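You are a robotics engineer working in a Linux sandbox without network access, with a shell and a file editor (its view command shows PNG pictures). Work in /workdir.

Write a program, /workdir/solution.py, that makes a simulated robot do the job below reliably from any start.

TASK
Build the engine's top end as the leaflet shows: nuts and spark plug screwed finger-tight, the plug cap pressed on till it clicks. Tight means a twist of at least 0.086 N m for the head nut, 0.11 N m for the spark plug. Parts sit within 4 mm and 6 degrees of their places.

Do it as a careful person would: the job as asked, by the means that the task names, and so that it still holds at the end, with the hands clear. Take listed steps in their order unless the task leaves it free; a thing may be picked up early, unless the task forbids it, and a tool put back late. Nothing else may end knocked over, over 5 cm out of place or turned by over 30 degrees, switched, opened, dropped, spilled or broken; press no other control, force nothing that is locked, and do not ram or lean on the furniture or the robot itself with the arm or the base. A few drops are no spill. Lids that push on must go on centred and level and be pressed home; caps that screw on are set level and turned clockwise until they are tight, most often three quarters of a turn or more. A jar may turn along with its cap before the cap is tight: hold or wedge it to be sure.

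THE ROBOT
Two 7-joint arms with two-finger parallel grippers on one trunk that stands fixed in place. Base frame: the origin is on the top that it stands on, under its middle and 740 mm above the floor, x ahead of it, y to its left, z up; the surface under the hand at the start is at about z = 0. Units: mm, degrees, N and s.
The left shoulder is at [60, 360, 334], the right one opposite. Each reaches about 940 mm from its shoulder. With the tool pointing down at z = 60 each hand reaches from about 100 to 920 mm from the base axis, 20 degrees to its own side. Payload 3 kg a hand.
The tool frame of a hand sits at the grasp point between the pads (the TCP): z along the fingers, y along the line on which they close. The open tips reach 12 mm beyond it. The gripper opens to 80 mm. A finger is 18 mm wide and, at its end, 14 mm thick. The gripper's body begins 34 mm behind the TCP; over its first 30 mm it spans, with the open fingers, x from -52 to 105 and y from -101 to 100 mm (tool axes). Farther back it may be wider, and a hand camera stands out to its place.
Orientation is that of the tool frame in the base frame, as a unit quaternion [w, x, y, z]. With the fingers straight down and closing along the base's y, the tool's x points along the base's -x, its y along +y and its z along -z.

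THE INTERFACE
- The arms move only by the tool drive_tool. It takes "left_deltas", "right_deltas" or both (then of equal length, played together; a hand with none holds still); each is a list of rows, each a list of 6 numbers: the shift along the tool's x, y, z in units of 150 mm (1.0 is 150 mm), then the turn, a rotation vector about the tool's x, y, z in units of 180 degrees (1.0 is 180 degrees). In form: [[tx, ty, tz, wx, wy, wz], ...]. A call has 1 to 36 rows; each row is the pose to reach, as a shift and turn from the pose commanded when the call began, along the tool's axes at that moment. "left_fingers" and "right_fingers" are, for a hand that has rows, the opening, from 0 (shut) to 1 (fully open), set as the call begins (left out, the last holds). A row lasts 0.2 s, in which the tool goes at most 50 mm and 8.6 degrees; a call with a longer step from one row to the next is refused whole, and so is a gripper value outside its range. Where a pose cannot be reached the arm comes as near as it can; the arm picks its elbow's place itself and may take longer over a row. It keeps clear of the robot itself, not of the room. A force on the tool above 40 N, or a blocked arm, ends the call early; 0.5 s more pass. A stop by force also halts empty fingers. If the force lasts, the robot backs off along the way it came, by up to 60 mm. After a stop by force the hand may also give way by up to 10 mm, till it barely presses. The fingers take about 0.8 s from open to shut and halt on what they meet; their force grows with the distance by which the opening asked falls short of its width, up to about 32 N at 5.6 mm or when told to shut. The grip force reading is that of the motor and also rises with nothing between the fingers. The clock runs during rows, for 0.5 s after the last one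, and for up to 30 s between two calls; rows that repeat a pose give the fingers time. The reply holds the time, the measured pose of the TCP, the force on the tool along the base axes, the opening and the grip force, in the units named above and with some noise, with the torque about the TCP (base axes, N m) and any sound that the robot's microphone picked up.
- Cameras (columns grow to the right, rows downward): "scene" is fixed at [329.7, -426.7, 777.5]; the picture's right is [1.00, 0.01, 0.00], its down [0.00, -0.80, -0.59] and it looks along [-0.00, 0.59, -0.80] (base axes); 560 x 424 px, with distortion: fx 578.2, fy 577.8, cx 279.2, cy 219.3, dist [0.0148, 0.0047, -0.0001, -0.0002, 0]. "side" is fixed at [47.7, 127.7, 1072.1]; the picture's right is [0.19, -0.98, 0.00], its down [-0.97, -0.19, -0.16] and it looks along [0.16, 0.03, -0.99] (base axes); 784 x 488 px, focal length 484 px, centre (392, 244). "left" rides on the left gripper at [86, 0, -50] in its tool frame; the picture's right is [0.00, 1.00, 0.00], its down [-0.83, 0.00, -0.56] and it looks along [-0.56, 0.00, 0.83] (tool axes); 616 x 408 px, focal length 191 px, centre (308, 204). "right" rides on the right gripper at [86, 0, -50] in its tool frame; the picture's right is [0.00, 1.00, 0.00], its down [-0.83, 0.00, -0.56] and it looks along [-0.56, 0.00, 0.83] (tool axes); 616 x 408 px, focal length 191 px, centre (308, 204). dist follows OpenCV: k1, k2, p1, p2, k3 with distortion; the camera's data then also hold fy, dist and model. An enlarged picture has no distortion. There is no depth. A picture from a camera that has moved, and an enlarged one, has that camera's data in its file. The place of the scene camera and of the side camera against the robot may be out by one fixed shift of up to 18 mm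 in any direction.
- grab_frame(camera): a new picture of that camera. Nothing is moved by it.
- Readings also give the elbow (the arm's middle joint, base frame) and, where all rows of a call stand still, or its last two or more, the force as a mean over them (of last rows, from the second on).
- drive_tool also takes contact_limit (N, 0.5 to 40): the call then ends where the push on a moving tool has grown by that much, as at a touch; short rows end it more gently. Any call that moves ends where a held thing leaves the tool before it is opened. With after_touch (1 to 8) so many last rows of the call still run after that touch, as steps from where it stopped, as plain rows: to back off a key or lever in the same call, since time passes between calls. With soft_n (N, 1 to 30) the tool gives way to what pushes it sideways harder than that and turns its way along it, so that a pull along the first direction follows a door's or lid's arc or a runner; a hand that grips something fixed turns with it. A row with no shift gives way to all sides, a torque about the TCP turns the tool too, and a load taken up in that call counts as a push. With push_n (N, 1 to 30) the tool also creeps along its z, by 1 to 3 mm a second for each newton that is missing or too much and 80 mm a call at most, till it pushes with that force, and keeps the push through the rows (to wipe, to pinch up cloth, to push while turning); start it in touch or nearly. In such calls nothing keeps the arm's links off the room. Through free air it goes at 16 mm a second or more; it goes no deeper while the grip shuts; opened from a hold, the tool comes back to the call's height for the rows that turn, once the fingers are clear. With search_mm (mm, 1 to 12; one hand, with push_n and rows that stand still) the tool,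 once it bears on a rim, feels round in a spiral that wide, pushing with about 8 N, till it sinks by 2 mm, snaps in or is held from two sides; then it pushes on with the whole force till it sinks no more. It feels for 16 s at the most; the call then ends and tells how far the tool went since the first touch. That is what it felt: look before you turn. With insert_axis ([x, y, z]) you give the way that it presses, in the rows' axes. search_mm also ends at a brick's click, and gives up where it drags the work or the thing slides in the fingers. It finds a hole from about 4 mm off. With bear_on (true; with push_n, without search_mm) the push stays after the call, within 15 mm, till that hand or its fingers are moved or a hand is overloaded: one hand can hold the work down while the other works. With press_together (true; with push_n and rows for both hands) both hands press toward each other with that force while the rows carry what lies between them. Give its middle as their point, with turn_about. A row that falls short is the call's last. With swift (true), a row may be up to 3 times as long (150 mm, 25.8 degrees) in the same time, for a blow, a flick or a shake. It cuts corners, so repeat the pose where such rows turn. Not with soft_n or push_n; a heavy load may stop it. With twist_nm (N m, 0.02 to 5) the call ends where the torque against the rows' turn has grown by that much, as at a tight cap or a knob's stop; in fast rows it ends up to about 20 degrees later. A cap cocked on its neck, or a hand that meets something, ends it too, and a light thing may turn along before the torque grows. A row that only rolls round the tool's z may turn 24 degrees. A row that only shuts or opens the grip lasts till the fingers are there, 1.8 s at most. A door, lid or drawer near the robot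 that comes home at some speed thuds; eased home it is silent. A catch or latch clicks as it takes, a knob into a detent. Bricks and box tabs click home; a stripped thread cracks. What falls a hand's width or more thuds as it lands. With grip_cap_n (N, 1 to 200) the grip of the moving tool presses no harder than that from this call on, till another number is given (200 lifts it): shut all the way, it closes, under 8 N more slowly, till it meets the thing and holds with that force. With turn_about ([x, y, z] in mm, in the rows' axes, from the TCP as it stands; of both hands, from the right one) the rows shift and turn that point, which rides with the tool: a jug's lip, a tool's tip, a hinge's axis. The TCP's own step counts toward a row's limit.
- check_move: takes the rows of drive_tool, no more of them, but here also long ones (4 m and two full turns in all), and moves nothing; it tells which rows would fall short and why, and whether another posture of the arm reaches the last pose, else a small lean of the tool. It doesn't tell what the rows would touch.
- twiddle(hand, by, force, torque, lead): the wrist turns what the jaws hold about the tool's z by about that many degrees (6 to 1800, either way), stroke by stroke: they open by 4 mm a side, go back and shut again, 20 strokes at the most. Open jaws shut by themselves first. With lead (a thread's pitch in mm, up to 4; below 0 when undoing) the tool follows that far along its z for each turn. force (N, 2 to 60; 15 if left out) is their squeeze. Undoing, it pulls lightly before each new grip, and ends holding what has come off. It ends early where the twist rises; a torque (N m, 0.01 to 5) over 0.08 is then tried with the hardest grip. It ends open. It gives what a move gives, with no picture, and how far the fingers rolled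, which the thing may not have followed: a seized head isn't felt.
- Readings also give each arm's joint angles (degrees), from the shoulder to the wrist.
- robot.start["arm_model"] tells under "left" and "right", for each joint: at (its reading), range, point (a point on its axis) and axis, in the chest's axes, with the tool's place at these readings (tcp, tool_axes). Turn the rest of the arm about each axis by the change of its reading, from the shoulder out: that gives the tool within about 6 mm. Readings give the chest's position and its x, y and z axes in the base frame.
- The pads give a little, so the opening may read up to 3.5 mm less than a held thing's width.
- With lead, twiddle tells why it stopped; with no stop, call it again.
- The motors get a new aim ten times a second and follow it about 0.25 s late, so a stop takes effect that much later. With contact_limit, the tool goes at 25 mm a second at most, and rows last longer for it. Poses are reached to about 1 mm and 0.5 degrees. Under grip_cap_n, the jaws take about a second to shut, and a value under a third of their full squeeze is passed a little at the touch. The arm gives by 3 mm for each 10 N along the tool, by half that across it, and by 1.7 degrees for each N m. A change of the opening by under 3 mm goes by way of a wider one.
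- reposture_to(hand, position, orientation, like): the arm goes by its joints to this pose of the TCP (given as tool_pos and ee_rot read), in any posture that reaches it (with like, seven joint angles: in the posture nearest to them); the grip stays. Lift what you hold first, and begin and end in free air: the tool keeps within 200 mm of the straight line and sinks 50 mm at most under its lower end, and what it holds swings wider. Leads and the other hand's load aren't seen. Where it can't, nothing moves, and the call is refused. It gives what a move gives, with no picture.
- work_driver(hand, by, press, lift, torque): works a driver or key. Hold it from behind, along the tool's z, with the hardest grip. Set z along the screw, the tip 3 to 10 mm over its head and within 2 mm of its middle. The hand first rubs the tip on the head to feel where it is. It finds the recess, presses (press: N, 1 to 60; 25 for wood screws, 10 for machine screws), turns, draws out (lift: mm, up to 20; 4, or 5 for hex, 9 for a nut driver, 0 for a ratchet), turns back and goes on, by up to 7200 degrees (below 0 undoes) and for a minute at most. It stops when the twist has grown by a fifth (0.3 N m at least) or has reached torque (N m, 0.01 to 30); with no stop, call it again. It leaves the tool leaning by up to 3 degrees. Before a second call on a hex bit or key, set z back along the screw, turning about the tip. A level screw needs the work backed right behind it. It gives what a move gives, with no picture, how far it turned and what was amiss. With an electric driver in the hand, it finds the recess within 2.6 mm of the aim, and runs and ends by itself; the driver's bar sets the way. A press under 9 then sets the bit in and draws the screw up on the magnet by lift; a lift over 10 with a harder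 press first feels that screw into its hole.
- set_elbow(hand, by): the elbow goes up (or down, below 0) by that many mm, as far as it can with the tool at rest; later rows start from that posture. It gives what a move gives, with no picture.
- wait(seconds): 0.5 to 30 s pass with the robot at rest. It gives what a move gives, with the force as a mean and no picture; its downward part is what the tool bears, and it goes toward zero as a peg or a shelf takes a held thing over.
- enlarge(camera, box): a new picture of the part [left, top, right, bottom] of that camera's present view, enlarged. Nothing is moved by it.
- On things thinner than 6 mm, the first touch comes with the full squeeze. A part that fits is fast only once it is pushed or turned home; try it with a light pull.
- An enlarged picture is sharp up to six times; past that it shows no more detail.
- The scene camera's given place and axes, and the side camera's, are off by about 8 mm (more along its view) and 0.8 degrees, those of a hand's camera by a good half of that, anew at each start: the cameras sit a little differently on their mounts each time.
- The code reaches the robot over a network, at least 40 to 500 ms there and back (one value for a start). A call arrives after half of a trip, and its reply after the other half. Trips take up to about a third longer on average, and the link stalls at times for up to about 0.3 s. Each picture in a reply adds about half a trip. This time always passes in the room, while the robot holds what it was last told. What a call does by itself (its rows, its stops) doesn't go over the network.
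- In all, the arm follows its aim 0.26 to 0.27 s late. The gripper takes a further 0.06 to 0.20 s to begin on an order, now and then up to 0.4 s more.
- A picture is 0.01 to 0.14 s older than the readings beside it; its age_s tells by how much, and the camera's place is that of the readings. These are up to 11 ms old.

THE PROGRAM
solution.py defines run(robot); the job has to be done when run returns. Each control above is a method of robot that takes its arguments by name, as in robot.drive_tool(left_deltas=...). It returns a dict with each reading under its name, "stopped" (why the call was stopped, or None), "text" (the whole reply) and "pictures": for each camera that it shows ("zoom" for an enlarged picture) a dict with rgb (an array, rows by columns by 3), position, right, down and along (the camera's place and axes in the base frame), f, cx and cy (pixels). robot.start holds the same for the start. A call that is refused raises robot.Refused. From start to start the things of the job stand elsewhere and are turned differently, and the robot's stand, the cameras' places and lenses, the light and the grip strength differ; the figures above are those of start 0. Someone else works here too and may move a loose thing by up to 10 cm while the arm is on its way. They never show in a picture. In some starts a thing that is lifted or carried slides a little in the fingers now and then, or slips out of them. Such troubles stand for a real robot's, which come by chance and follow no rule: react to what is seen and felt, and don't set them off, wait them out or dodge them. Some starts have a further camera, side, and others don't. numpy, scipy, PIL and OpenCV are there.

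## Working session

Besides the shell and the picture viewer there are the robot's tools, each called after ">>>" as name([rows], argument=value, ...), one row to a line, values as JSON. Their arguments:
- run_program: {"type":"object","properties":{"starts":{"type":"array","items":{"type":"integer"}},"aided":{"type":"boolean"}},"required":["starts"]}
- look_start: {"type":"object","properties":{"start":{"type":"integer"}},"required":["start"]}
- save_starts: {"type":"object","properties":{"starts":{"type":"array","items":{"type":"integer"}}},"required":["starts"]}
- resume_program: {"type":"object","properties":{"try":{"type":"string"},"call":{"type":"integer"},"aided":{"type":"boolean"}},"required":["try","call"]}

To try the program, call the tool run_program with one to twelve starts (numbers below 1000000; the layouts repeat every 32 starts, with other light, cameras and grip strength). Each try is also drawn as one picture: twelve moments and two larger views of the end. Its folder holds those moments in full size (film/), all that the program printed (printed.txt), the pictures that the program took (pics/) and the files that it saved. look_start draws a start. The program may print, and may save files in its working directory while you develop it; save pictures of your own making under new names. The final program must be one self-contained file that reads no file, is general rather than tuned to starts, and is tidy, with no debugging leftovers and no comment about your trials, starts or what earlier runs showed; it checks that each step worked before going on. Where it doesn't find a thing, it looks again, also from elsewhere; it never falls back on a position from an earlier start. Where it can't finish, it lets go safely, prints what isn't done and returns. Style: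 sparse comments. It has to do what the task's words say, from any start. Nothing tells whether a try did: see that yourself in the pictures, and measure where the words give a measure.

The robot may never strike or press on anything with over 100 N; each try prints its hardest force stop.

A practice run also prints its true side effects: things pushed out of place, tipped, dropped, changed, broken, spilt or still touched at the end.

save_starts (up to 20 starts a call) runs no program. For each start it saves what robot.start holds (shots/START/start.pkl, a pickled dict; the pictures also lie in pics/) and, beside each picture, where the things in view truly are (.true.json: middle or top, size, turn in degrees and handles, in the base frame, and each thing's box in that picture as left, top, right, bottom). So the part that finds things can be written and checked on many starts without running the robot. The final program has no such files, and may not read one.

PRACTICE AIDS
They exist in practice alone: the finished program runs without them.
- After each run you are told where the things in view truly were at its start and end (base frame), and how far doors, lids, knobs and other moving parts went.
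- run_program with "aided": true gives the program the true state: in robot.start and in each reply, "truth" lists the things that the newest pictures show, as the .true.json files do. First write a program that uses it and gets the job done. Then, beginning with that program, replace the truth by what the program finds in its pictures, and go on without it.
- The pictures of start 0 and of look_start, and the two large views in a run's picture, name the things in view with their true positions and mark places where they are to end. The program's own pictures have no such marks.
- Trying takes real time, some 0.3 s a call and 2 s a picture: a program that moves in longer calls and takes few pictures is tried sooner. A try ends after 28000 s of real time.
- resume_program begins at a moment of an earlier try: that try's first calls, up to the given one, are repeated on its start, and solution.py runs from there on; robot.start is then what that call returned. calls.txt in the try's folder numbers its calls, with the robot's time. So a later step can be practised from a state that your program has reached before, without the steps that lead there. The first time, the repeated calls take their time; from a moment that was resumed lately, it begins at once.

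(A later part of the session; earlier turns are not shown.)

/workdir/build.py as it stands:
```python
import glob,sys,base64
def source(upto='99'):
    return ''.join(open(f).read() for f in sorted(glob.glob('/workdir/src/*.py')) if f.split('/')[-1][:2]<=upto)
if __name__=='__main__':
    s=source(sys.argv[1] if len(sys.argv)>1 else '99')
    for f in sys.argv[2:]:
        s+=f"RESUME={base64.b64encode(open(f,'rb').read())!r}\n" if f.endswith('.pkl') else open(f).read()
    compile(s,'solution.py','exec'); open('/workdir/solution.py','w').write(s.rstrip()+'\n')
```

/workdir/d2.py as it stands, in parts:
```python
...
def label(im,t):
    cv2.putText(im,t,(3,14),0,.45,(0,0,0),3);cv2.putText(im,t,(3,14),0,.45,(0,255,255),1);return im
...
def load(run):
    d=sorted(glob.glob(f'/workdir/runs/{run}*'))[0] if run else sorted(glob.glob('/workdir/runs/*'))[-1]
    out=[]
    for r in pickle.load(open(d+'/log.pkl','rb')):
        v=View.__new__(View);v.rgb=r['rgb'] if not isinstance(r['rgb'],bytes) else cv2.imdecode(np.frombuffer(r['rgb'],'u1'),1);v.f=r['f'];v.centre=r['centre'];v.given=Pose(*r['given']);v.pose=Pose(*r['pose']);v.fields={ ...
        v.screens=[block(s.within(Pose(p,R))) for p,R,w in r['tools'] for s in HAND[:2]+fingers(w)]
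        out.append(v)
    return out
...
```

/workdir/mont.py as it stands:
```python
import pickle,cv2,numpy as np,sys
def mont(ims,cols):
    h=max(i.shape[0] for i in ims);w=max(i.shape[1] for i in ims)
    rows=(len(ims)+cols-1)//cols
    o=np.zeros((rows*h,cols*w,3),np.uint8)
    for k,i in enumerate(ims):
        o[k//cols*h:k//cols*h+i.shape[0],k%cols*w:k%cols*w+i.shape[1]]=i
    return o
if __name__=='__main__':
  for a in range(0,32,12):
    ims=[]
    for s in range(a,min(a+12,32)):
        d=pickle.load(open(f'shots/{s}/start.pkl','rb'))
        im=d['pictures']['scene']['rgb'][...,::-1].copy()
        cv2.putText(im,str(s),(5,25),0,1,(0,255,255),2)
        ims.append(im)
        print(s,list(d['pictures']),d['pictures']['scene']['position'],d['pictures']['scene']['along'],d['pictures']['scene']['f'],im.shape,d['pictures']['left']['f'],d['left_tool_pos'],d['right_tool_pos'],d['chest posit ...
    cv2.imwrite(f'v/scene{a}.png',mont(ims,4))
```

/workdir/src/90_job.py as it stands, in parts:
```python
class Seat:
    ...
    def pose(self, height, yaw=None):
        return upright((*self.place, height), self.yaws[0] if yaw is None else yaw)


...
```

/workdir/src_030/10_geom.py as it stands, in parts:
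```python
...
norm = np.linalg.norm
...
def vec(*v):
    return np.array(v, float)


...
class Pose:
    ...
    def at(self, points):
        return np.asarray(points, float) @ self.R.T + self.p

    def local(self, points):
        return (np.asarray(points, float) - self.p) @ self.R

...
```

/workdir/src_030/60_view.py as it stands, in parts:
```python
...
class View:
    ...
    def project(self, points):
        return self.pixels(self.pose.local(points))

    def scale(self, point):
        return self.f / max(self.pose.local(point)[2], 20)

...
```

```bash
cd /workdir && for s in 196 201; do echo "#### $s"; grep " barrel " runs/030_start$s/trace.txt | head -100 | cut -c1-150; done; for s in 223 206 205 197 220; do echo "## $s"; sed -n '/===== barrel/,/===== head gasket/p' runs/030_start$s/log.txt | grep -E "caught|fed|in hand|sits|TROUBLE" | cut -c1-150; done
```

```text
#### 196
292 barrel lower 1.2 0 [ -0.08   0.09 204.93] -89.9 [0.03 0.2  0.13] [-0.19 -0.08  0.57] [ 0.03 -0.01 -0.01]
293 barrel lower 1.2 0 [ -0.08   0.09 203.63] -89.9 [0.03 0.2  0.03] [ 0.41 -0.18  0.07] [ 0.04 -0.01  0.  ]
294 barrel lower 1.2 0 [ -0.08   0.09 202.33] -89.9 [ 0.03  0.2  -0.07] [ 1.11 -0.18 -0.13] [-0.01 -0.02 -0.02]
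295 barrel lower 1.2 0 [  0.12  -0.11 200.93] -89.9 [ 0.23  0.   -0.27] [-0.29  0.32  0.37] [ 0.   -0.02  0.01]
296 barrel lower 1.2 0 [  0.02   0.09 200.23] -89.9 [0.13 0.2  0.23] [ 0.21 -0.68 -0.33] [ 0.02 -0.05  0.04]
297 barrel lower 1.2 0 [  0.02  -0.01 199.33] -89.9 [0.13 0.1  0.53] [ 0.41  0.12 -0.13] [0.03 0.   0.  ]
298 barrel lower 1.2 0 [  0.02  -0.11 197.93] -89.9 [0.13 0.   0.33] [-0.29  0.32  0.47] [ 0.01 -0.01  0.02]
299 barrel lower 8.0 0 [  0.22   0.2  189.14] -89.9 [ 0.33  0.5  -0.47] [ 1.21 -0.18 -0.03] [ 0.04 -0.05 -0.01]
300 barrel lower 16.0 0 [ -0.37  -0.31 173.84] -89.9 [-0.17 -0.1   0.23] [0.51 0.62 0.17] [-0.03 -0.05  0.01]
301 barrel lower 24.0 0 [  0.43  -0.31 148.94] -89.9 [ 0.63 -0.1  -0.67] [ 1.01 -1.08 -0.13] [ 0.   -0.02  0.  ]
302 barrel lower 30.0 0 [ -0.28  -0.12 119.23] -89.9 [-0.17 -0.2  -0.37] [-0.29  0.12 -0.93] [ 0.02 -0.01  0.  ]
303 barrel lower 20.7 1 [  0.02   0.29 110.83] -89.9 [0.13 0.4  0.  ] [0.81 0.42 0.07] [-0.04 -0.04  0.02]
304 barrel lower 1.2 0 [ -0.07   0.48 110.83] -89.9 [0.13 0.5  1.2 ] [0.21 0.22 3.37] [-0.08  0.04  0.03]
305 barrel lower 1.2 0 [ -0.16   0.39 110.74] -89.9 [0.23 0.6  2.3 ] [-0.39  1.12  5.37] [-0.06  0.08 -0.02]
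306 barrel lower 0.5 0 [ -0.16   0.4  110.64] -89.9 [0.33 0.7  2.74] [0.61 0.92 8.37] [-0.19  0.15 -0.02]
307 barrel wipe 0.0 0 [ -0.27   0.29 110.84] -89.9 [0.58 0.39 2.49] [1.31 1.02 7.07] [-0.11  0.03 -0.03]
308 barrel wipe 0.0 0 [ -0.16   0.18 110.74] -89.9 [0.56 0.84 2.36] [1.51 2.22 7.77] [-0.01  0.2  -0.04]
309 barrel wipe 0.0 0 [ -0.06   0.17 110.83] -89.5 [-0.37  0.62  2.21] [0.71 2.12 6.47] [ 0.    0.17 -0.08]
310 barrel wipe 0.0 0 [ -0.34   0.57 110.64] -89.2 [-0.85  0.63  2.18] [-1.59  1.62  7.27] [-0.14  0.33 -0.08]
311 barrel wipe 0.0 0 [  0.06   0.38 110.64] -89.2 [-0.14 -0.16  2.09] [-2.09  0.42  6.27] [-0.15  0.27 -0.06]
312 barrel wipe 0.0 0 [ -0.06   0.69 110.64] -89.4 [-0.02 -0.32  2.34] [ 0.21 -2.38  6.67] [-0.34  0.11  0.06]
313 barrel wipe 0.0 0 [  0.03   0.79 110.64] -89.4 [ 0.72 -0.23  2.45] [ 1.01 -3.08  7.27] [-0.3   0.12  0.06]
314 barrel wipe 0.0 0 [ -0.09   0.98 110.83] -89.7 [0.91 0.17 2.56] [ 1.81 -2.68  6.97] [-0.32  0.03  0.09]
315 barrel wipe 0.0 0 [ -0.39   0.29 110.63] -90.2 [0.82 0.   2.37] [ 3.11 -0.18  9.37] [-0.27  0.01  0.1 ]
316 barrel wipe 0.0 0 [ -0.3   -0.   110.73] -90.5 [0.87 0.82 1.68] [4.31 0.92 6.07] [-0.1  -0.06  0.04]
317 barrel wipe 0.0 0 [ -0.     0.17 110.93] -91.0 [0.73 1.01 2.19] [3.91 2.42 5.27] [-0.04 -0.09  0.01]
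318 barrel lower 0.6 0 [  0.11   0.17 110.73] -91.0 [0.44 0.64 2.56] [1.11 2.42 8.57] [-0.09  0.04  0.06]
319 barrel wipe 0.0 0 [  0.1    0.27 110.83] -91.0 [0.18 0.96 2.14] [2.81 4.32 5.97] [ 0.02 -0.02  0.05]
320 barrel lower 0.5 0 [  0.11   0.19 110.63] -91.0 [-0.04  0.61  2.44] [2.11 0.92 7.37] [-0.14  0.04  0.03]
321 barrel wipe 0.0 0 [ -0.06   0.38 110.43] -90.5 [0.07 1.24 2.12] [1.41 2.42 8.87] [ 0.03  0.22 -0.08]
322 barrel wipe 0.0 0 [ -0.16   0.46 110.63] -90.0 [-0.42  0.62  1.69] [0.31 3.22 7.27] [ 0.07  0.16 -0.08]
323 barrel wipe 0.0 0 [ -0.06   0.48 110.43] -89.7 [-0.6   0.71  1.4 ] [1.71 3.02 6.37] [ 0.02  0.13 -0.06]
324 barrel wipe 0.0 0 [ -0.15   0.47 110.54] -89.4 [-0.74  0.31  1.71] [-2.79  0.92  6.37] [-0.13  0.31 -0.08]
325 barrel wipe 0.0 0 [  0.26   0.38 110.54] -88.9 [-0.26 -0.03  1.92] [-2.59  1.12  6.07] [-0.15  0.28 -0.05]
326 barrel wipe 0.0 0 [  0.07   0.48 110.44] -88.4 [-0.51 -0.29  2.13] [-3.49 -0.08  6.67] [-0.09  0.33 -0.1 ]
327 barrel wipe 0.0 0 [  0.15   0.39 110.44] -89.0 [-0.15 -0.54  2.24] [ 0.11 -1.68  6.97] [-0.24  0.15  0.  ]
328 barrel wipe 0.0 0 [  0.23   0.5  110.44] -89.5 [ 0.07 -0.43  2.25] [ 1.91 -2.98  6.67] [-0.33  0.06  0.1 ]
329 barrel wipe 0.0 0 [  0.22   0.9  110.34] -90.0 [ 0.49 -0.29  2.26] [ 1.21 -0.98  4.27] [-0.17  0.01  0.04]
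330 barrel lower 0.9 0 [  0.13   0.91 110.14] -90.2 [0.41 0.06 2.97] [ 1.21 -2.78  8.17] [-0.36  0.12  0.11]
331 barrel wipe 0.0 0 [  0.01   0.82 110.24] -90.5 [ 0.74 -0.22  2.68] [ 3.61 -2.18  9.87] [-0.31  0.08  0.09]
332 barrel wipe 0.0 0 [  0.01   0.81 110.14] -91.0 [ 1.29 -0.02  1.63] [ 2.71 -1.08  6.57] [-0.22 -0.02  0.09]
333 barrel wipe 0.0 0 [ -0.     1.1  110.23] -91.5 [1.21 0.28 1.87] [ 3.41 -0.98  5.77] [-0.15 -0.06  0.09]
334 barrel lower 0.5 0 [  0.01   1.01 110.04] -91.5 [1.1  0.53 2.17] [ 1.71 -0.78  8.77] [-0.24  0.07  0.09]
335 barrel wipe 0.0 0 [ -0.12   1.19 110.23] -91.7 [0.9  0.63 1.78] [3.51 1.22 6.97] [-0.12  0.   -0.01]
336 barrel wipe 0.0 0 [ -0.01   1.08 110.43] -91.2 [0.96 0.52 1.99] [4.21 1.52 5.97] [-0.11 -0.07 -0.08]
337 barrel lower 0.5 0 [ -0.1    1.29 110.23] -91.2 [0.43 0.69 2.29] [2.01 2.22 8.17] [-0.14  0.08  0.  ]
338 barrel wipe 0.0 0 [ -0.1    1.1  110.23] -90.8 [0.85 1.06 1.9 ] [3.71 2.92 5.97] [-0.05 -0.04 -0.04]
339 barrel lower 0.5 0 [  0.01   1.01 110.14] -90.8 [0.49 0.62 2.3 ] [0.91 2.02 6.77] [-0.01  0.03 -0.01]
340 barrel wipe 0.0 0 [ -0.09   1.16 110.43] -90.0 [0.5  0.86 2.68] [1.41 2.92 7.57] [-0.03  0.11 -0.07]
341 barrel wipe 0.0 0 [  0.13   0.85 110.43] -89.7 [0.81 0.43 2.49] [0.51 2.82 7.67] [ 0.02  0.12 -0.08]
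342 barrel wipe 0.0 0 [  0.23   0.67 110.23] -89.2 [0.42 1.08 2.06] [0.71 3.32 4.27] [ 0.09  0.12 -0.07]
343 barrel lower 0.9 0 [  0.14   0.68 110.23] -89.2 [0.32 0.68 2.97] [-0.39  2.72  6.67] [-0.01  0.14 -0.09]
344 barrel wipe 0.0 0 [  0.25   0.76 110.13] -88.9 [0.45 1.26 2.98] [1.21 2.62 6.57] [ 0.01  0.1  -0.1 ]
347 barrel lower 1.2 0 [ -0.27  -0.4  110.14] -88.7 [ 0.09  0.12 -0.72] [0.11 4.52 0.47] [ 0.3  -0.03  0.01]
348 barrel lower 1.2 0 [ -0.27  -0.2  109.54] -88.7 [ 0.08 -0.16 -0.12] [1.41 2.72 0.47] [ 0.19 -0.09  0.01]
349 barrel lower 1.2 0 [ -0.15   0.1  109.35] -88.6 [ 0.36 -0.27  0.88] [-0.59 -0.78  2.87] [ 0.08  0.09 -0.02]
350 barrel lower 1.2 0 [ -0.05   0.3  109.25] -88.6 [ 0.46 -0.07  1.98] [-0.99 -1.78  5.07] [0.07 0.16 0.04]
351 barrel lower 0.6 0 [ -0.15   0.3  109.25] -88.6 [0.51 0.2  2.63] [ 0.71 -0.58  5.47] [ 0.11  0.09 -0.02]
352 barrel lower 0.5 0 [ -0.15   0.49 109.14] -88.7 [0.51 0.2  3.04] [ 0.11 -0.98  8.67] [0.14 0.13 0.01]
353 barrel wipe 0.0 0 [ -0.25   0.49 109.14] -88.7 [0.96 0.19 2.48] [ 0.51 -0.28  8.37] [0.16 0.15 0.01]
354 barrel wipe 0.0 0 [ -0.16   0.28 109.23] -88.2 [0.34 0.48 2.12] [-0.59  1.52  6.37] [ 0.27  0.16 -0.06]
355 barrel wipe 0.0 0 [ -0.03   0.17 109.24] -87.9 [0.02 0.61 2.33] [-1.29  2.12  5.67] [ 0.22  0.23 -0.1 ]
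356 barrel lower 0.5 0 [ -0.13   0.18 109.24] -87.9 [0.01 0.39 2.83] [-0.39  0.82  6.27] [ 0.21  0.17 -0.1 ]
357 barrel wipe 0.0 0 [ -0.22   0.38 109.15] -87.9 [-0.46  0.32  2.98] [-2.09 -1.48  9.07] [ 0.15  0.24 -0.05]
358 barrel wipe 0.0 0 [ -0.12   0.29 109.25] -87.9 [-0.29 -0.51  2.39] [-2.59 -1.58  6.47] [ 0.11  0.25 -0.03]
359 barrel wipe 0.0 0 [ -0.22   0.3  109.26] -87.9 [ 0.27 -0.83  2.56] [-3.09 -3.88  8.47] [ 0.11  0.32 -0.04]
360 barrel wipe 0.0 0 [ -0.24   0.4  109.25] -88.4 [ 0.9  -0.93  2.07] [-1.29 -2.58  7.97] [0.06 0.14 0.05]
361 barrel wipe 0.0 0 [ -0.57   0.6  109.54] -88.9 [ 1.03 -0.43  2.05] [-0.49 -2.98  6.97] [0.07 0.19 0.05]
362 barrel wipe 0.0 0 [ -0.79   0.4  109.53] -89.3 [ 1.01 -0.21  2.06] [1.81 0.42 3.67] [ 0.14 -0.05 -0.02]
363 barrel lower 1.1 0 [ -0.78   0.4  109.54] -89.3 [ 0.84 -0.18  3.17] [ 1.21 -0.58  5.37] [ 0.09  0.05 -0.02]
364 barrel lower 0.5 0 [ -0.77   0.4  109.44] -89.3 [ 1.04 -0.18  3.61] [ 0.81 -1.48  8.27] [0.11 0.06 0.02]
365 barrel wipe 0.0 0 [ -0.68   0.41 109.54] -89.7 [1.14 0.66 3.29] [ 0.81 -0.48  6.27] [0.12 0.08 0.13]
366 barrel wipe 0.0 0 [ -0.78   0.32 109.54] -89.7 [0.64 0.85 3.53] [0.61 0.22 8.27] [0.17 0.08 0.04]
367 barrel wipe 0.0 0 [ -0.78   0.32 109.54] -89.7 [0.25 0.97 3.11] [ 0.21 -0.48  6.17] [0.14 0.15 0.03]
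368 barrel wipe 0.0 0 [ -0.28   0.12 109.54] -89.3 [0.28 0.74 3.39] [1.11 1.22 5.47] [ 0.19  0.08 -0.03]
369 barrel lower 0.5 0 [ -0.17   0.31 109.34] -89.2 [0.21 0.75 3.7 ] [ 0.51 -0.48  8.87] [0.16 0.1  0.02]
370 barrel wipe 0.0 0 [ -0.15   0.5  109.44] -88.5 [-0.35  1.05  3.17] [-0.69 -0.48  7.87] [ 0.15  0.15 -0.06]
371 barrel wipe 0.0 0 [ -0.24   0.07 109.04] -88.0 [-0.61 -0.1   2.48] [-2.79 -1.88  6.77] [ 0.16  0.26 -0.04]
372 barrel wipe 0.0 0 [ -0.23   0.18 109.14] -87.6 [-0.95  0.01  2.66] [-3.29 -1.48  6.77] [ 0.15  0.26 -0.05]
373 barrel wipe 0.0 0 [ -0.59   0.16 109.15] -87.1 [-0.81 -0.39  2.74] [-4.59 -3.28  9.07] [ 0.13  0.34 -0.11]
374 barrel wipe 0.0 0 [ -0.41   0.26 109.14] -87.1 [-0.42 -0.71  2.05] [-2.59 -1.08  7.27] [ 0.15  0.3  -0.1 ]
375 barrel wipe 0.0 0 [ -0.42   0.17 109.04] -87.6 [-0.34 -1.23  1.86] [-1.69 -4.48  7.97] [ 0.    0.21 -0.01]
376 barrel wipe 0.0 0 [ -0.34   0.2  109.15] -88.2 [ 0.16 -1.14  1.63] [-3.19 -3.68  7.17] [-0.03  0.21 -0.01]
377 barrel wipe 0.0 0 [ -0.37   0.21 109.24] -88.7 [ 0.14 -1.2   1.68] [-0.09 -2.78  4.27] [-0.02  0.11  0.02]
378 barrel lower 0.9 0 [ -0.37   0.21 109.14] -88.9 [ 0.36 -0.77  2.49] [-2.19 -4.38  7.47] [-0.05  0.23 -0.03]
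379 barrel wipe 0.0 0 [ -0.27   0.42 109.15] -89.2 [ 0.97 -0.77  2.33] [-0.09 -3.58  6.57] [-0.02  0.11  0.05]
380 barrel wipe 0.0 0 [ -0.39   0.43 109.04] -89.7 [ 1.09 -0.7   2.37] [-0.69 -2.78  6.07] [-0.03  0.13  0.04]
381 barrel wipe 0.0 0 [ -0.5    0.44 109.05] -90.2 [ 1.37 -0.22  2.68] [ 0.01 -3.58  6.37] [-0.02  0.11  0.05]
382 barrel wipe 0.0 0 [ -0.71   0.51 108.83] -89.8 [ 0.93 -0.11  2.69] [ 1.11 -3.38  8.27] [ 0.06  0.06 -0.03]
383 barrel wipe 0.0 0 [ -0.8    0.39 108.83] -89.2 [ 0.82 -0.15  2.27] [2.91 1.12 5.97] [ 0.17 -0.04  0.  ]
384 barrel lower 0.5 0 [ -0.59   0.41 108.83] -89.3 [ 0.68 -0.02  2.77] [ 1.51 -2.58  8.37] [ 0.07  0.02 -0.07]
385 barrel wipe 0.0 0 [ -0.79   0.48 108.83] -88.9 [0.64 0.2  2.31] [ 2.01 -1.38  7.47] [ 0.12  0.01 -0.04]
386 barrel wipe 0.0 0 [ -0.88   0.18 109.03] -88.2 [0.2  0.27 2.36] [3.51 0.52 5.67] [ 0.19 -0.02 -0.01]
387 barrel lower 0.5 0 [ -0.76   0.29 108.93] -88.2 [-0.03  0.5   2.76] [1.61 0.42 8.57] [ 0.18  0.02 -0.02]
388 barrel wipe 0.0 0 [ -0.65  -0.03 109.13] -87.7 [0.32 0.35 2.43] [0.21 2.82 6.07] [ 0.29  0.07 -0.06]
389 barrel wipe 0.0 0 [ -0.45   0.07 109.13] -87.3 [0.05 0.89 2.74] [0.21 1.32 6.37] [ 0.21  0.12 -0.05]
390 barrel wipe 0.0 0 [ -0.44   0.04 108.93] -87.1 [-0.09  0.26  2.75] [-0.09  1.52  7.47] [ 0.21  0.19 -0.12]
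393 barrel lower 1.2 0 [ -0.4    0.07 109.61] -87.3 [-0.32 -0.15 -0.25] [-0.19  2.92  0.37] [ 0.25 -0.03 -0.11]
394 barrel lower 1.2 0 [ -0.18   0.26 109.21] -87.3 [ 0.2  -0.29  0.55] [-1.49  1.32  2.57] [ 0.11  0.13 -0.05]
395 barrel lower 1.2 0 [ -0.28   0.27 109.31] -87.3 [ 0.23 -0.39  1.85] [-0.09  0.12  2.27] [0.1  0.09 0.  ]
#### 201
333 barrel lower 1.2 0 [  0.76  -0.58 205.62] -89.9 [ 0.42 -0.07  0.81] [-0.46  0.06  0.16] [ 0.01 -0.04  0.  ]
334 barrel lower 1.2 0 [  0.66  -0.68 204.32] -89.9 [ 0.32 -0.17  0.71] [-0.46 -0.14  0.26] [ 0.   -0.02  0.05]
335 barrel lower 1.2 0 [  0.76  -0.18 202.02] -89.9 [ 0.42  0.33 -0.39] [-0.76 -0.54 -0.34] [-0.03 -0.02  0.01]
336 barrel lower 1.2 0 [  0.66  -0.28 201.32] -89.9 [0.32 0.23 0.11] [-0.06  0.46 -0.34] [-0.03 -0.07 -0.01]
337 barrel lower 1.2 0 [  0.86  -0.48 200.02] -89.9 [0.52 0.03 0.01] [0.14 0.86 0.36] [0.   0.01 0.03]
338 barrel lower 1.2 0 [  0.66  -0.48 199.32] -89.9 [0.32 0.03 0.51] [0.74 0.26 0.76] [-0.05  0.    0.01]
339 barrel lower 1.2 0 [  0.66  -0.38 198.22] -89.9 [0.32 0.13 0.61] [1.24 0.26 0.06] [ 0.02  0.   -0.02]
340 barrel lower 8.0 0 [  0.46  -0.68 189.82] -89.9 [ 0.12 -0.17  0.21] [-0.36 -0.14 -1.14] [ 0.   -0.01 -0.01]
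341 barrel lower 16.0 0 [  0.56   0.32 173.02] -89.9 [ 0.22  0.83 -0.59] [-0.06  0.46  0.56] [ 0.02 -0.03  0.01]
342 barrel lower 24.0 0 [ -0.34  -0.48 149.02] -89.9 [-0.58  0.13 -0.59] [0.94 0.06 0.36] [0.02 0.02 0.01]
343 barrel lower 30.0 0 [ -0.04  -0.18 120.32] -89.9 [-0.38  0.33  0.71] [-0.56  0.86  0.46] [ 0.04 -0.03  0.02]
344 barrel lower 21.8 1 [ -0.73  -0.08 111.01] -89.8 [-0.68  0.43  0.  ] [0.14 0.76 0.46] [ 0.04 -0.02 -0.03]
345 barrel lower 1.2 0 [ -0.72  -0.08 110.91] -89.8 [-0.48  0.43  1.1 ] [ 0.64 -0.44  4.76] [-0.02  0.1   0.03]
346 barrel lower 0.7 0 [ -0.82  -0.08 110.91] -89.8 [-0.58  0.43  1.85] [0.94 0.16 5.76] [0.01 0.1  0.04]
347 barrel lower 0.5 0 [ -0.72   0.02 110.81] -89.8 [-0.38  0.43  2.25] [ 0.84 -0.04  9.16] [-0.05  0.15  0.02]
348 barrel wipe 0.0 0 [ -0.82  -0.08 110.91] -89.8 [0.06 0.32 1.63] [1.14 3.36 9.16] [0.01 0.14 0.  ]
349 barrel wipe 0.0 0 [ -0.72  -0.29 110.91] -90.0 [-0.26  0.77  0.91] [1.14 3.56 7.66] [ 0.05  0.08 -0.09]
350 barrel wipe 0.0 0 [ -0.82  -0.09 110.81] -89.6 [-0.71  0.82  0.59] [-0.26  1.56  6.66] [-0.06  0.07 -0.11]
351 barrel wipe 0.0 0 [ -0.61  -0.08 110.82] -89.1 [-0.53  0.4   0.7 ] [-1.96  0.36  6.26] [-0.04  0.28 -0.08]
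352 barrel wipe 0.0 0 [ -0.42   0.32 110.91] -89.0 [-0.65  0.23  1.05] [-0.36 -1.94  7.36] [-0.08  0.22  0.05]
353 barrel wipe 0.0 0 [ -0.52   0.32 110.91] -89.0 [-0.55 -0.48  0.93] [ 0.14 -2.34  6.36] [-0.07  0.18  0.04]
354 barrel wipe 0.0 0 [ -0.61   0.01 111.02] -89.3 [ 0.5  -0.89  1.24] [ 0.54 -1.14  7.86] [-0.04  0.21  0.05]
355 barrel wipe 0.0 0 [ -0.63   0.22 110.81] -89.8 [ 0.71 -0.12  0.75] [ 1.94 -1.84  8.66] [-0.06  0.09  0.01]
356 barrel wipe 0.0 0 [ -0.63   0.02 110.81] -90.3 [1.06 0.45 0.2 ] [ 2.44 -0.44  7.46] [ 0.04 -0.02 -0.03]
357 barrel wipe 0.0 0 [ -0.44  -0.28 110.91] -90.8 [0.87 0.89 0.15] [4.24 4.36 6.06] [-0.01 -0.03  0.05]
358 barrel wipe 0.0 0 [ -0.64  -0.48 111.01] -91.1 [0.35 1.19 0.56] [2.04 2.86 6.26] [-0.04  0.11  0.09]
359 barrel wipe 0.0 0 [ -0.44  -0.29 111.01] -91.1 [-0.07  1.35  0.81] [2.74 5.46 5.66] [0.02 0.09 0.11]
360 barrel lower 0.5 0 [ -0.53  -0.39 111.01] -91.1 [-0.39  0.43  1.31] [2.34 3.36 5.46] [0.01 0.08 0.03]
361 barrel lower 0.5 0 [ -0.41  -0.18 110.82] -91.1 [-0.14  0.22  1.62] [-0.56  2.86  8.06] [-0.07  0.23  0.01]
362 barrel wipe 0.0 0 [ -0.32  -0.09 110.92] -90.6 [0.02 1.05 1.37] [0.14 3.36 6.86] [ 0.03  0.14 -0.05]
363 barrel wipe 0.0 0 [ -0.22   0.   111.01] -90.3 [-0.37  0.75  1.51] [-0.06  3.76  6.86] [ 0.03  0.26 -0.09]
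364 barrel wipe 0.0 0 [ -0.22  -0.   111.02] -89.8 [-0.58  0.27  1.56] [-1.66  4.06  6.86] [ 0.01  0.25 -0.09]
365 barrel wipe 0.0 0 [ -0.11   0.21 110.72] -89.3 [-0.42  0.48  1.31] [-2.76  1.06  8.56] [-0.15  0.36 -0.1 ]
366 barrel wipe 0.0 0 [ -0.1   -0.19 110.82] -89.0 [-0.33 -0.25  0.89] [-2.36  1.56  7.56] [ 0.    0.32 -0.04]
367 barrel wipe 0.0 0 [ -0.01  -0.19 110.92] -88.5 [-0.31 -0.53  0.8 ] [-0.96  0.66  4.16] [ 0.01  0.14 -0.04]
368 barrel lower 0.9 0 [ -0.2    0.01 110.92] -88.3 [-0.41 -0.23  1.75] [ 0.04 -2.64  6.76] [-0.04  0.15  0.  ]
369 barrel wipe 0.0 0 [ -0.21   0.41 111.01] -88.8 [-0.38 -0.36  1.93] [-0.36 -4.64  7.06] [-0.06  0.18  0.09]
370 barrel wipe 0.0 0 [ -0.02   0.22 111.01] -89.2 [-0.04 -0.94  1.91] [-0.86 -4.04  8.86] [-0.1   0.23  0.11]
371 barrel wipe 0.0 0 [ -0.31   0.13 110.92] -89.6 [ 0.51 -0.69  1.19] [-0.56 -3.34  6.66] [-0.06  0.15  0.08]
372 barrel wipe 0.0 0 [ -0.33   0.21 110.91] -90.1 [ 0.6 -0.9  1.3] [ 1.64 -2.94  5.86] [-0.12  0.02  0.05]
373 barrel lower 0.5 0 [ -0.23   0.21 110.91] -90.1 [ 0.45 -0.45  1.8 ] [ 2.04 -3.94  7.46] [-0.09  0.03  0.05]
374 barrel wipe 0.0 0 [ -0.43   0.12 111.01] -90.5 [ 0.84 -0.53  1.75] [ 3.44 -2.94  6.46] [-0.05 -0.03  0.05]
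375 barrel wipe 0.0 0 [ -0.44   0.22 111.01] -90.9 [ 1.22 -0.    1.93] [ 2.84 -2.74  6.26] [-0.02  0.03  0.04]
376 barrel wipe 0.0 0 [ -0.64   0.1  111.01] -91.1 [ 0.88 -0.09  2.17] [4.64 0.06 5.06] [ 0.09 -0.07  0.07]
377 barrel lower 0.6 0 [ -0.74   0.01 111.01] -91.1 [ 0.18 -0.1   2.82] [ 3.34 -0.44  7.66] [0.13 0.   0.02]
378 barrel wipe 0.0 0 [ -0.74   0.19 110.92] -90.8 [0.98 0.19 2.5 ] [ 4.54 -0.24  7.06] [ 0.15 -0.02  0.04]
379 barrel wipe 0.0 0 [ -0.54   0.09 110.92] -90.5 [0.69 0.3  2.48] [3.54 0.36 8.46] [ 0.24  0.07 -0.08]
380 barrel wipe 0.0 0 [ -0.53  -0.2  110.81] -90.0 [0.58 0.36 1.89] [4.24 3.06 4.96] [ 0.24 -0.04 -0.02]
381 barrel lower 0.7 0 [ -0.72  -0.1  110.81] -90.0 [0.04 0.1  2.57] [2.24 0.46 8.36] [0.23 0.04 0.  ]
382 barrel wipe 0.0 0 [ -0.43  -0.2  110.81] -89.5 [0.49 0.68 2.12] [3.54 4.66 5.16] [ 0.32  0.04 -0.09]
383 barrel lower 0.6 0 [ -0.62  -0.   110.81] -89.5 [0.06 0.28 2.73] [0.44 0.56 8.46] [0.23 0.14 0.  ]
384 barrel wipe 0.0 0 [ -0.44   0.08 110.72] -88.8 [0.1  0.3  2.15] [3.04 3.26 5.36] [ 0.34 -0.01 -0.05]
385 barrel lower 0.5 0 [ -0.62   0.09 110.62] -88.8 [-0.16  0.21  2.59] [1.24 0.46 9.56] [ 0.23  0.15 -0.08]
386 barrel wipe 0.0 0 [ -0.53  -0.12 110.72] -88.5 [-0.08  0.16  1.84] [3.94 4.76 5.16] [ 0.34 -0.05 -0.08]
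387 barrel lower 0.6 0 [ -0.62  -0.01 110.62] -88.5 [-0.48 -0.16  2.35] [2.14 0.16 8.66] [ 0.2   0.12 -0.06]
390 barrel lower 1.2 0 [  0.31  -0.59 111.2 ] -88.5 [-0.25 -0.29 -0.65] [1.04 1.46 0.46] [ 0.01 -0.02  0.01]
391 barrel lower 1.2 0 [ -0.1   -0.89 110.7 ] -88.5 [-0.81 -1.01  0.05] [ 0.34  0.16 -0.44] [ 0.03 -0.05 -0.01]
392 barrel lower 1.2 0 [  0.31  -0.49 110.6 ] -88.5 [-0.31 -0.51  1.15] [-1.06 -0.84  3.06] [-0.04  0.07  0.01]
393 barrel lower 1.2 0 [  0.11  -0.3  110.5 ] -88.5 [-0.41 -0.61  2.25] [ 0.54 -1.34  5.66] [0.02 0.09 0.01]
394 barrel lower 0.5 0 [  0.11  -0.5  110.5 ] -88.5 [-0.31 -0.71  2.75] [ 1.34 -1.54  9.36] [0.04 0.2  0.03]
395 barrel wipe 0.0 0 [  0.01  -0.4  110.4 ] -88.5 [ 0.24 -0.72  1.87] [ 1.14 -0.54  8.36] [0.08 0.2  0.03]
396 barrel wipe 0.0 0 [ -0.09  -0.5  110.5 ] -88.5 [-0.39 -0.07  1.51] [-0.06  0.76  6.86] [0.11 0.15 0.04]
397 barrel wipe 0.0 0 [  0.11  -0.49 110.6 ] -88.0 [-0.72  0.06  1.66] [-0.26 -0.04  6.76] [ 0.15  0.19 -0.01]
398 barrel wipe 0.0 0 [  0.11  -0.39 110.6 ] -87.9 [-0.8  -0.38  1.74] [0.64 0.36 4.96] [0.18 0.19 0.01]
399 barrel lower 0.7 0 [  0.12  -0.4  110.5 ] -87.6 [-0.6  -0.38  2.32] [-2.46 -2.54  8.36] [ 0.07  0.35 -0.04]
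400 barrel wipe 0.0 0 [  0.23  -0.49 110.5 ] -87.7 [-0.23 -0.66  1.87] [-1.66 -4.54  7.36] [-0.02  0.38 -0.05]
401 barrel wipe 0.0 0 [  0.12  -0.39 110.6 ] -88.2 [-0.14 -0.94  1.85] [-0.66 -2.74  7.46] [-0.04  0.24  0.01]
402 barrel wipe 0.0 0 [ -0.09  -0.39 110.7 ] -88.2 [-0.04 -1.18  1.79] [ 1.74 -2.84  6.86] [0.  0.1 0. ]
403 barrel wipe 0.0 0 [ -0.31  -0.28 110.8 ] -88.8 [-0.03 -0.89  1.94] [ 1.24 -2.14  6.86] [-0.01  0.1   0.08]
404 barrel wipe 0.0 0 [ -0.41  -0.59 110.7 ] -89.5 [ 0.32 -0.59  1.89] [ 2.84 -0.14  5.46] [0.09 0.   0.03]
405 barrel lower 0.5 0 [ -0.41  -0.49 110.7 ] -89.5 [-0.11 -0.47  2.4 ] [ 1.74 -0.14  6.26] [0.06 0.04 0.05]
406 barrel wipe 0.0 0 [ -0.32  -0.6  110.5 ] -90.0 [ 0.33 -0.15  2.45] [3.44 0.86 7.96] [0.06 0.02 0.09]
407 barrel wipe 0.0 0 [ -0.31  -0.91 110.4 ] -90.0 [0.14 0.15 2.03] [1.84 1.66 7.16] [0.15 0.14 0.06]
408 barrel wipe 0.0 0 [ -0.31  -0.71 110.3 ] -90.0 [-0.49  0.44  1.87] [1.84 3.36 6.56] [0.26 0.11 0.02]
409 barrel wipe 0.0 0 [  0.1   -0.41 110.4 ] -89.5 [-0.03  0.56  2.12] [-0.06  1.76  6.66] [0.16 0.21 0.  ]
410 barrel wipe 0.0 0 [  0.2  -0.4 110.5] -88.9 [-0.59  0.37  2.33] [-0.06  0.16  7.16] [ 0.2   0.23 -0.03]
411 barrel wipe 0.0 0 [  0.31  -0.29 110.6 ] -88.3 [-0.7   0.34  2.38] [-2.66 -0.24  7.36] [ 0.14  0.28 -0.02]
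412 barrel wipe 0.0 0 [  0.12  -0.2  110.5 ] -87.9 [-0.83 -0.17  2.16] [-1.16 -3.24  7.96] [ 0.03  0.26 -0.06]
413 barrel wipe 0.0 0 [  0.11  -0.1  110.5 ] -87.6 [-0.68 -0.54  1.84] [ 0.04 -2.74  6.96] [-0.01  0.28 -0.04]
414 barrel wipe 0.0 0 [ -0.08  -0.2  110.5 ] -87.4 [-0.66 -0.9   1.85] [-1.86 -2.44  7.66] [-0.05  0.27 -0.15]
415 barrel wipe 0.0 0 [  0.21  -0.39 110.5 ] -87.9 [-0.18 -1.05  1.63] [ 0.04 -3.24  7.56] [-0.03  0.23  0.03]
416 barrel wipe 0.0 0 [  0.2   -0.29 110.6 ] -88.3 [-0.2  -1.11  1.55] [-0.06 -2.94  8.26] [-0.04  0.25  0.09]
417 barrel wipe 0.0 0 [ -0.11  -0.48 110.8 ] -89.0 [-0.47 -1.2   1.33] [ 0.74 -2.24  4.16] [-0.05  0.03  0.02]
418 barrel lower 0.9 0 [ -0.01  -0.48 110.7 ] -89.0 [-0.38 -0.76  2.17] [ 0.14 -3.14  7.06] [-0.06  0.16  0.03]
419 barrel wipe 0.0 0 [ -0.21  -0.58 110.8 ] -89.5 [ 0.1  -0.91  2.25] [ 1.94 -2.34  6.56] [-0.06  0.06  0.09]
420 barrel wipe 0.0 0 [ -0.21  -0.48 110.8 ] -89.8 [ 0.55 -0.66  2.4 ] [ 2.54 -2.54  6.66] [-0.07  0.04  0.1 ]
421 barrel wipe 0.0 0 [ -0.23  -0.59 110.8 ] -90.5 [ 0.74 -0.84  2.51] [ 2.84 -4.04  9.66] [-0.06  0.05  0.08]
422 barrel wipe 0.0 0 [ -0.22  -0.49 110.8 ] -90.1 [ 1.05 -0.28  1.63] [ 2.44 -2.74  6.66] [-0.01  0.   -0.02]
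423 barrel wipe 0.0 0 [ -0.22  -0.6  110.7 ] -89.7 [ 1.09 -0.1   1.64] [2.44 0.06 6.46] [ 0.1  -0.03 -0.02]
424 barrel wipe 0.0 0 [ -0.43  -0.41 110.6 ] -89.2 [0.49 0.17 1.72] [3.94 2.06 5.76] [0.2  0.   0.01]
425 barrel lower 0.5 0 [ -0.52  -0.41 110.6 ] -89.3 [-0.11 -0.04  2.22] [3.84 0.56 6.16] [ 0.15 -0.06  0.  ]
426 barrel wipe 0.0 0 [ -0.61  -0.6  110.6 ] -88.9 [0.3  0.68 2.5 ] [3.64 0.86 5.56] [ 0.13 -0.11 -0.06]
427 barrel lower 0.5 0 [ -0.71  -0.6  110.6 ] -88.9 [-0.25  0.65  3.  ] [ 3.64 -0.84  7.96] [ 0.13 -0.05 -0.03]
428 barrel wipe 0.0 0 [ -0.7   -0.49 110.7 ] -88.5 [-0.16  1.18  2.78] [ 2.74 -0.04  8.16] [ 0.17 -0.03 -0.09]
429 barrel wipe 0.0 0 [ -0.42  -0.4  110.6 ] -88.2 [-0.55  0.48  2.29] [3.84 2.06 5.26] [ 0.24 -0.06 -0.06]
430 barrel lower 0.6 0 [ -0.41  -0.4  110.5 ] -88.2 [-0.73  0.37  2.77] [ 2.44 -0.44  8.66] [ 0.17  0.09 -0.04]
431 barrel wipe 0.0 0 [ -0.49  -0.39 110.6 ] -87.9 [-0.48  0.71  2.32] [2.34 0.16 6.36] [ 0.22  0.07 -0.07]
434 barrel lower 1.2 0 [ -0.4   -1.31 112.17] -87.5 [-0.38 -0.16 -0.18] [-1.26  1.06 -0.64] [ 0.05  0.03 -0.01]
435 barrel lower 1.2 0 [ -0.4   -1.11 111.67] -87.4 [-0.29 -0.22  0.52] [-1.56  1.46  1.16] [ 0.    0.04 -0.03]
436 barrel lower 1.2 0 [ -0.81  -0.91 111.07] -87.5 [-0.65 -0.24  1.12] [1.24 0.66 0.96] [ 0.01 -0.03  0.  ]
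## 223
[347 590s p40] in hand [ 1.48 -0.41 -0.47] [0.32 0.2  0.31] 0.89 66.20
[366 622s p40] fed 0 0.65 [   0.1    -0.75 -103.85] [ 0.2  -2.61  8.14]
[370 628s p41]   sits [ 0.17 -0.46  0.  ] 0.40
## 206
[474 675s p52] in hand [0.72 0.8  0.26] [-0.19  0.22 -0.1 ] 0.99 66.00
[494 703s p52] fed 0 0.12 [  -0.4     0.17 -104.38] [-1.2  -0.25  7.47]
[500 712s p53]   sits [-0.43  0.2  -0.  ] -0.14
## 205
[297 463s p38] in hand [ 0.49  0.01 -0.25] [ 0.05  0.28 -0.28] 0.96 65.80
[317 491s p38] fed 0 0.41 [   0.16    0.41 -104.09] [-1.81  1.69  9.83]
[323 500s p39]   sits [-0.07 -0.01  0.  ] 0.01
## 197
[382 554s p41] in hand [ 1.68  0.41 -0.31] [-0.01  0.32  0.03] 0.96 66.10
[398 582s p41] fed 0 0.28 [  -0.01   -0.36 -104.22] [-0.42 -1.76  7.95]
[405 594s p42]   sits [-0.08 -0.15 -0.  ] -0.39
## 220
[460 733s p57] in hand [-0.46 -0.05  0.1 ] [-0.06  0.09 -0.05] 0.91 66.00
[475 758s p57] fed 0 0.38 [   0.61    0.07 -104.12] [-1.27 -2.62  7.7 ]
[482 769s p58]   sits [ 0.28 -0.34  0.  ] -0.24
```

```bash
cd /workdir && cat v3.py; sed -n 120,240p src/60_view.py; for s in 223 206 205 197 220; do grep -E "inspect base gasket" runs/030_start$s/log.txt | cut -c1-100; done
```

```text
from d2 import *
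ims=[]
for a in sys.argv[1:]:
    r,idx=a.split(':');V=load(r)
    for i in map(int,idx.split(',')):
        v=V[i];im=overlay(v,[(shape_of(n),Pose(p,R)) for n,p,R in v.rec['items']],flip=True)
        ims.append(label(cv2.resize(im,(462,306),interpolation=cv2.INTER_AREA),f"{r} {i} {v.rec['hand'][0]} {v.rec['t']:.0f}s {v.rec['tag']}"))
cv2.imwrite('v/a.png',mont(ims,4))
        shares = by_direction(normals, weights[thin] * length * thin.step)
        sums += np.einsum("np,npd->nd", np.minimum(view.response(uv, normals, blur * view.scale(poses[0].p)), 1), shares)
        counts += shares.sum(1)
    return all_round(sums, counts)


def scan(shape, view, rests, spots, blur):
    """The match of the shape in each of some poses about the origin, moved to each of some spots near one another."""
    middle = spots.mean(0)
    shifts = np.float32((spots - middle) @ view.pose.R).T[:, :, None]
    field = view.field(blur * view.scale(middle))
    scores = np.zeros((len(rests), len(spots)))
    for k, rest in enumerate(rests):
        seen = view.pose.inv @ (rest + middle)
        points, tangents, weights = shape.seen_from(seen.inv.p, 130)
        _, normals, length = view.trace(seen.at(points), tangents @ seen.R.T)
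        x, y, z = np.float32(seen.at(points)).T[:, None] + shifts
        u, v = view.centre[0] + view.f * x / z, view.centre[1] + view.f * y / z
        found = unpacked(cv2.remap(field, u, v, cv2.INTER_LINEAR, borderValue=(128, 128)))
        shares = by_direction(normals, weights * length)
        wanted = np.float32(doubled(normals)[:, :, None] * shares[:, None]).reshape(-1, 6)
        scores[k] = all_round(found.reshape(len(spots), -1) @ wanted, shares.sum(0))
    return scores


def sweep(shape, view, rests, spots, grain, count=1):
    """The poses, best first and apart from one another, that match best among all rests at all spots."""
    middle = rests[0].at(shape.points.mean(0))
    scores, chosen = np.zeros(len(spots)), np.zeros(len(spots), int)
    patches = (spots[:, :2] - spots[:, :2].min(0, initial=1e4)) // min(125, 60 * grain) @ (1, 1000)
    for patch in np.unique(patches):
        near = np.flatnonzero(patches == patch)
        near = near[view.shows(spots[near] + middle)]
        if len(near):
            table = scan(shape, view, rests, spots[near], grain / 2)
            scores[near], chosen[near] = table.max(0), table.argmax(0)
    found = []
    while len(found) < count and scores.max(initial=0) > 0.08:
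        k = scores.argmax()
        found.append(rests[chosen[k]] + spots[k])
        scores[norm(spots - spots[k], axis=1) < 6 * grain] = 0
    return found


def grid(xs, ys, step):
    return np.stack(np.meshgrid(np.arange(*xs, step), np.arange(*ys, step), 0.0), -1).reshape(-1, 3)


def register(view, shape, pose, reach=0, doubt=30.0):
    """The shift across the line of sight that lays a shape on its picture, and how well it then fits."""
    across = aligning(Z, unit(pose.p - view.pose.p))[:, :2]
    x = np.zeros(2)
    if reach:
        shifts = grid((-reach, reach), (-reach, reach), 1.5)[:, :2]
        x = shifts[scan(shape, view, [Pose((0, 0, 0), pose.R)], pose.p + shifts @ across.T, 1.2).argmax()]
    x = adjust(shape, [view], lambda x, _: pose + across @ x, (doubt, doubt), (1.0, 0.5, 0.25), x)
    return across @ x, match(shape, [view], [pose + across @ x], 0.3)[0]


def adjust(shape, views, place, spread, widths, start=None):
    """Moves the parameters of place(x, view), the shape's pose as that view takes it, till the edges fit.

    `spread` is how far each parameter is expected to be from zero; `widths` (mm) narrow down the search for edges.
    """
    spread = np.array(spread, float)
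    x = np.zeros(len(spread)) if start is None else np.array(start, float)
    for width in widths:
        rates, profiles, weights = [], [], []
        offsets = np.linspace(-4 * width, 4 * width, 33)
        for view in views:
            pose = place(x, view)
            points, tangents, w = view.edges(shape, pose)
            if len(points) < 8:
                continue
            seen = view.pose.inv @ pose
            uv, normals, length = view.trace(seen.at(points), tangents @ seen.R.T)
            scale = view.f / seen.at(points)[:, 2]
            moved = [view.project(place(x + 0.01 * e, view).at(points)) - uv for e in np.eye(len(x))]
            rates.append(100 * dot(np.array(moved), normals).T / scale[:, None])
            line = uv[:, None] + normals[:, None] * np.multiply.outer(scale, offsets)[..., None]
            profiles.append(np.maximum(view.response(line, normals[:, None], width * scale.mean() / 5), 0) ** 2)
            weights.append(w * length)
        if not rates:
            break
        J, profile, w = np.vstack(rates), np.vstack(profiles), np.concatenate(weights)
        step = np.zeros(len(x))
        for _ in range(15):
            pull = profile * np.exp(-0.5 * ((offsets - (J @ step)[:, None]) / width) ** 2)
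            mass = pull.sum(1)
            trust = w * mass / (mass + 0.4 / width) / (6 * width ** 2)
            target = pull @ offsets / (mass + 1e-9)
            step = np.linalg.solve((J.T * trust) @ J + np.diag(spread ** -2), J.T @ (trust * target) - x / spread ** 2)
        x = x + step
    return x


def rim_scores(view, poses):
    """How plainly the top rim of a dowel breaks the even stripes of its stud, at each of some poses along the stud."""
    azimuth = np.degrees(np.arctan2(*(view.pose.p - poses[0].p)[1::-1]))
    arc = turn(Z, azimuth + np.linspace(-60, 60, 15)) @ (4.6 * X) + 16 * Z
    points = np.array([pose.p + arc + Z * np.arange(-1, 1.1, 0.5)[:, None, None] for pose in poses])
    light = np.sqrt(sample(view.rgb, view.project(points)).mean(-1) + 4)
    steps = abs(light[:, 2:] - light[:, :-2]).mean((1, 2))
    return steps / (np.median(steps) + 0.1) / 5


def edge_scores(kind, view, poses):
    """Each of some poses, eased by a little to where the part's edges show best, and its score; over 1 is a sighting."""
    spins = np.arange(0, 60, 7.5) if kind.period == 60 else (0, -1.5, 1.5) if kind.period else (0,)
    play = [0 * Z, *grid((-1, 1.1), (-1, 1.1), 0.5)]
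    sets = [[pose @ upright((0, 0, 0), spin) + shift for spin in spins for shift in play] for pose in poses]
    table = np.array([match(kind.shape, [view], near, 0.5) for near in sets]) / kind.usual
    return [near[k] for near, k in zip(sets, table.argmax(1))], table.max(1) / 0.58


def nudged(pose, x, pivot=None):
    """A pose shifted by x[:3] and turned by x[3:] about a point, both in the axes that it is given in."""
    pivot, R = pose.p if pivot is None else pivot, turn(x[3:6])
    return Pose(pivot + R @ (pose.p - pivot) + x[:3], R @ pose.R)


[325 546s p37] inspect base gasket [-0.08  0.15 -0.02] [ 0.  0. -1.] 2.00 [2. 2. 2. 2. 2. 2. 2. 2. 2
[444 627s p48] inspect base gasket [ 0.04 -0.21  0.08] [ 0.  0. -1.] 2.00 [2. 2. 2. 2. 2. 2. 2. 2. 2
[279 425s p35] inspect base gasket [-0.39  0.28 -0.06] [ 0.  0. -1.] 2.00 [2. 2. 2. 2. 2. 2. 2. 2. 2
[359 514s p38] inspect base gasket [ 0.01 -0.33  0.14] [ 0.  0. -1.] 2.00 [2. 2. 2. 2. 2. 2. 2. 2. 2
[433 691s p54] inspect base gasket [-0.03  0.05  0.02] [ 0.  0. -1.] 2.00 [2. 2. 2. 2. 2. 2. 2. 2. 0
```

```bash
cd /workdir && cat > v4.py <<'E'
from d2 import *
# crop round a point of the engine frame: run:idx,... ; env P, S
import os
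P=vec(*eval(os.environ.get('P','0,0,105')));S=float(os.environ.get('S',110));ims=[]
for a in sys.argv[1:]:
    r,idx=a.split(':');V=load(r)
    for i in map(int,idx.split(',')):
        v=V[i];E=Pose(*v.rec['E']);c=v.project(E.at(P));h=S/2*v.scale(E.at(P));s=400/(2*h)
        im=cv2.warpAffine(v.rgb[...,::-1],np.array([[s,0,-(c[0]-h)*s],[0,s,-(c[1]-h)*s]]),(400,400),flags=cv2.INTER_CUBIC)
        d=E.local(v.pose.p)-P
        ims.append(label((255*(im[::-1,::-1]/255.)**.8).astype('u1').copy(),f"{r[-3:]} {i} {v.rec['tag']} az{np.degrees(np.arctan2(d[1],d[0])):.0f} el{np.degrees(np.arcsin(d[2]/norm(d))):.0f}"))
cv2.imwrite('v/a.png',mont(ims,4))
E
python3 v4.py 030_start196:32,39,41 030_start201:33,45,46 030_start223:36 030_start206:47 030_start205:34 030_start197:37 030_start220:53 030_start196:28
```

```text
(no output)
```

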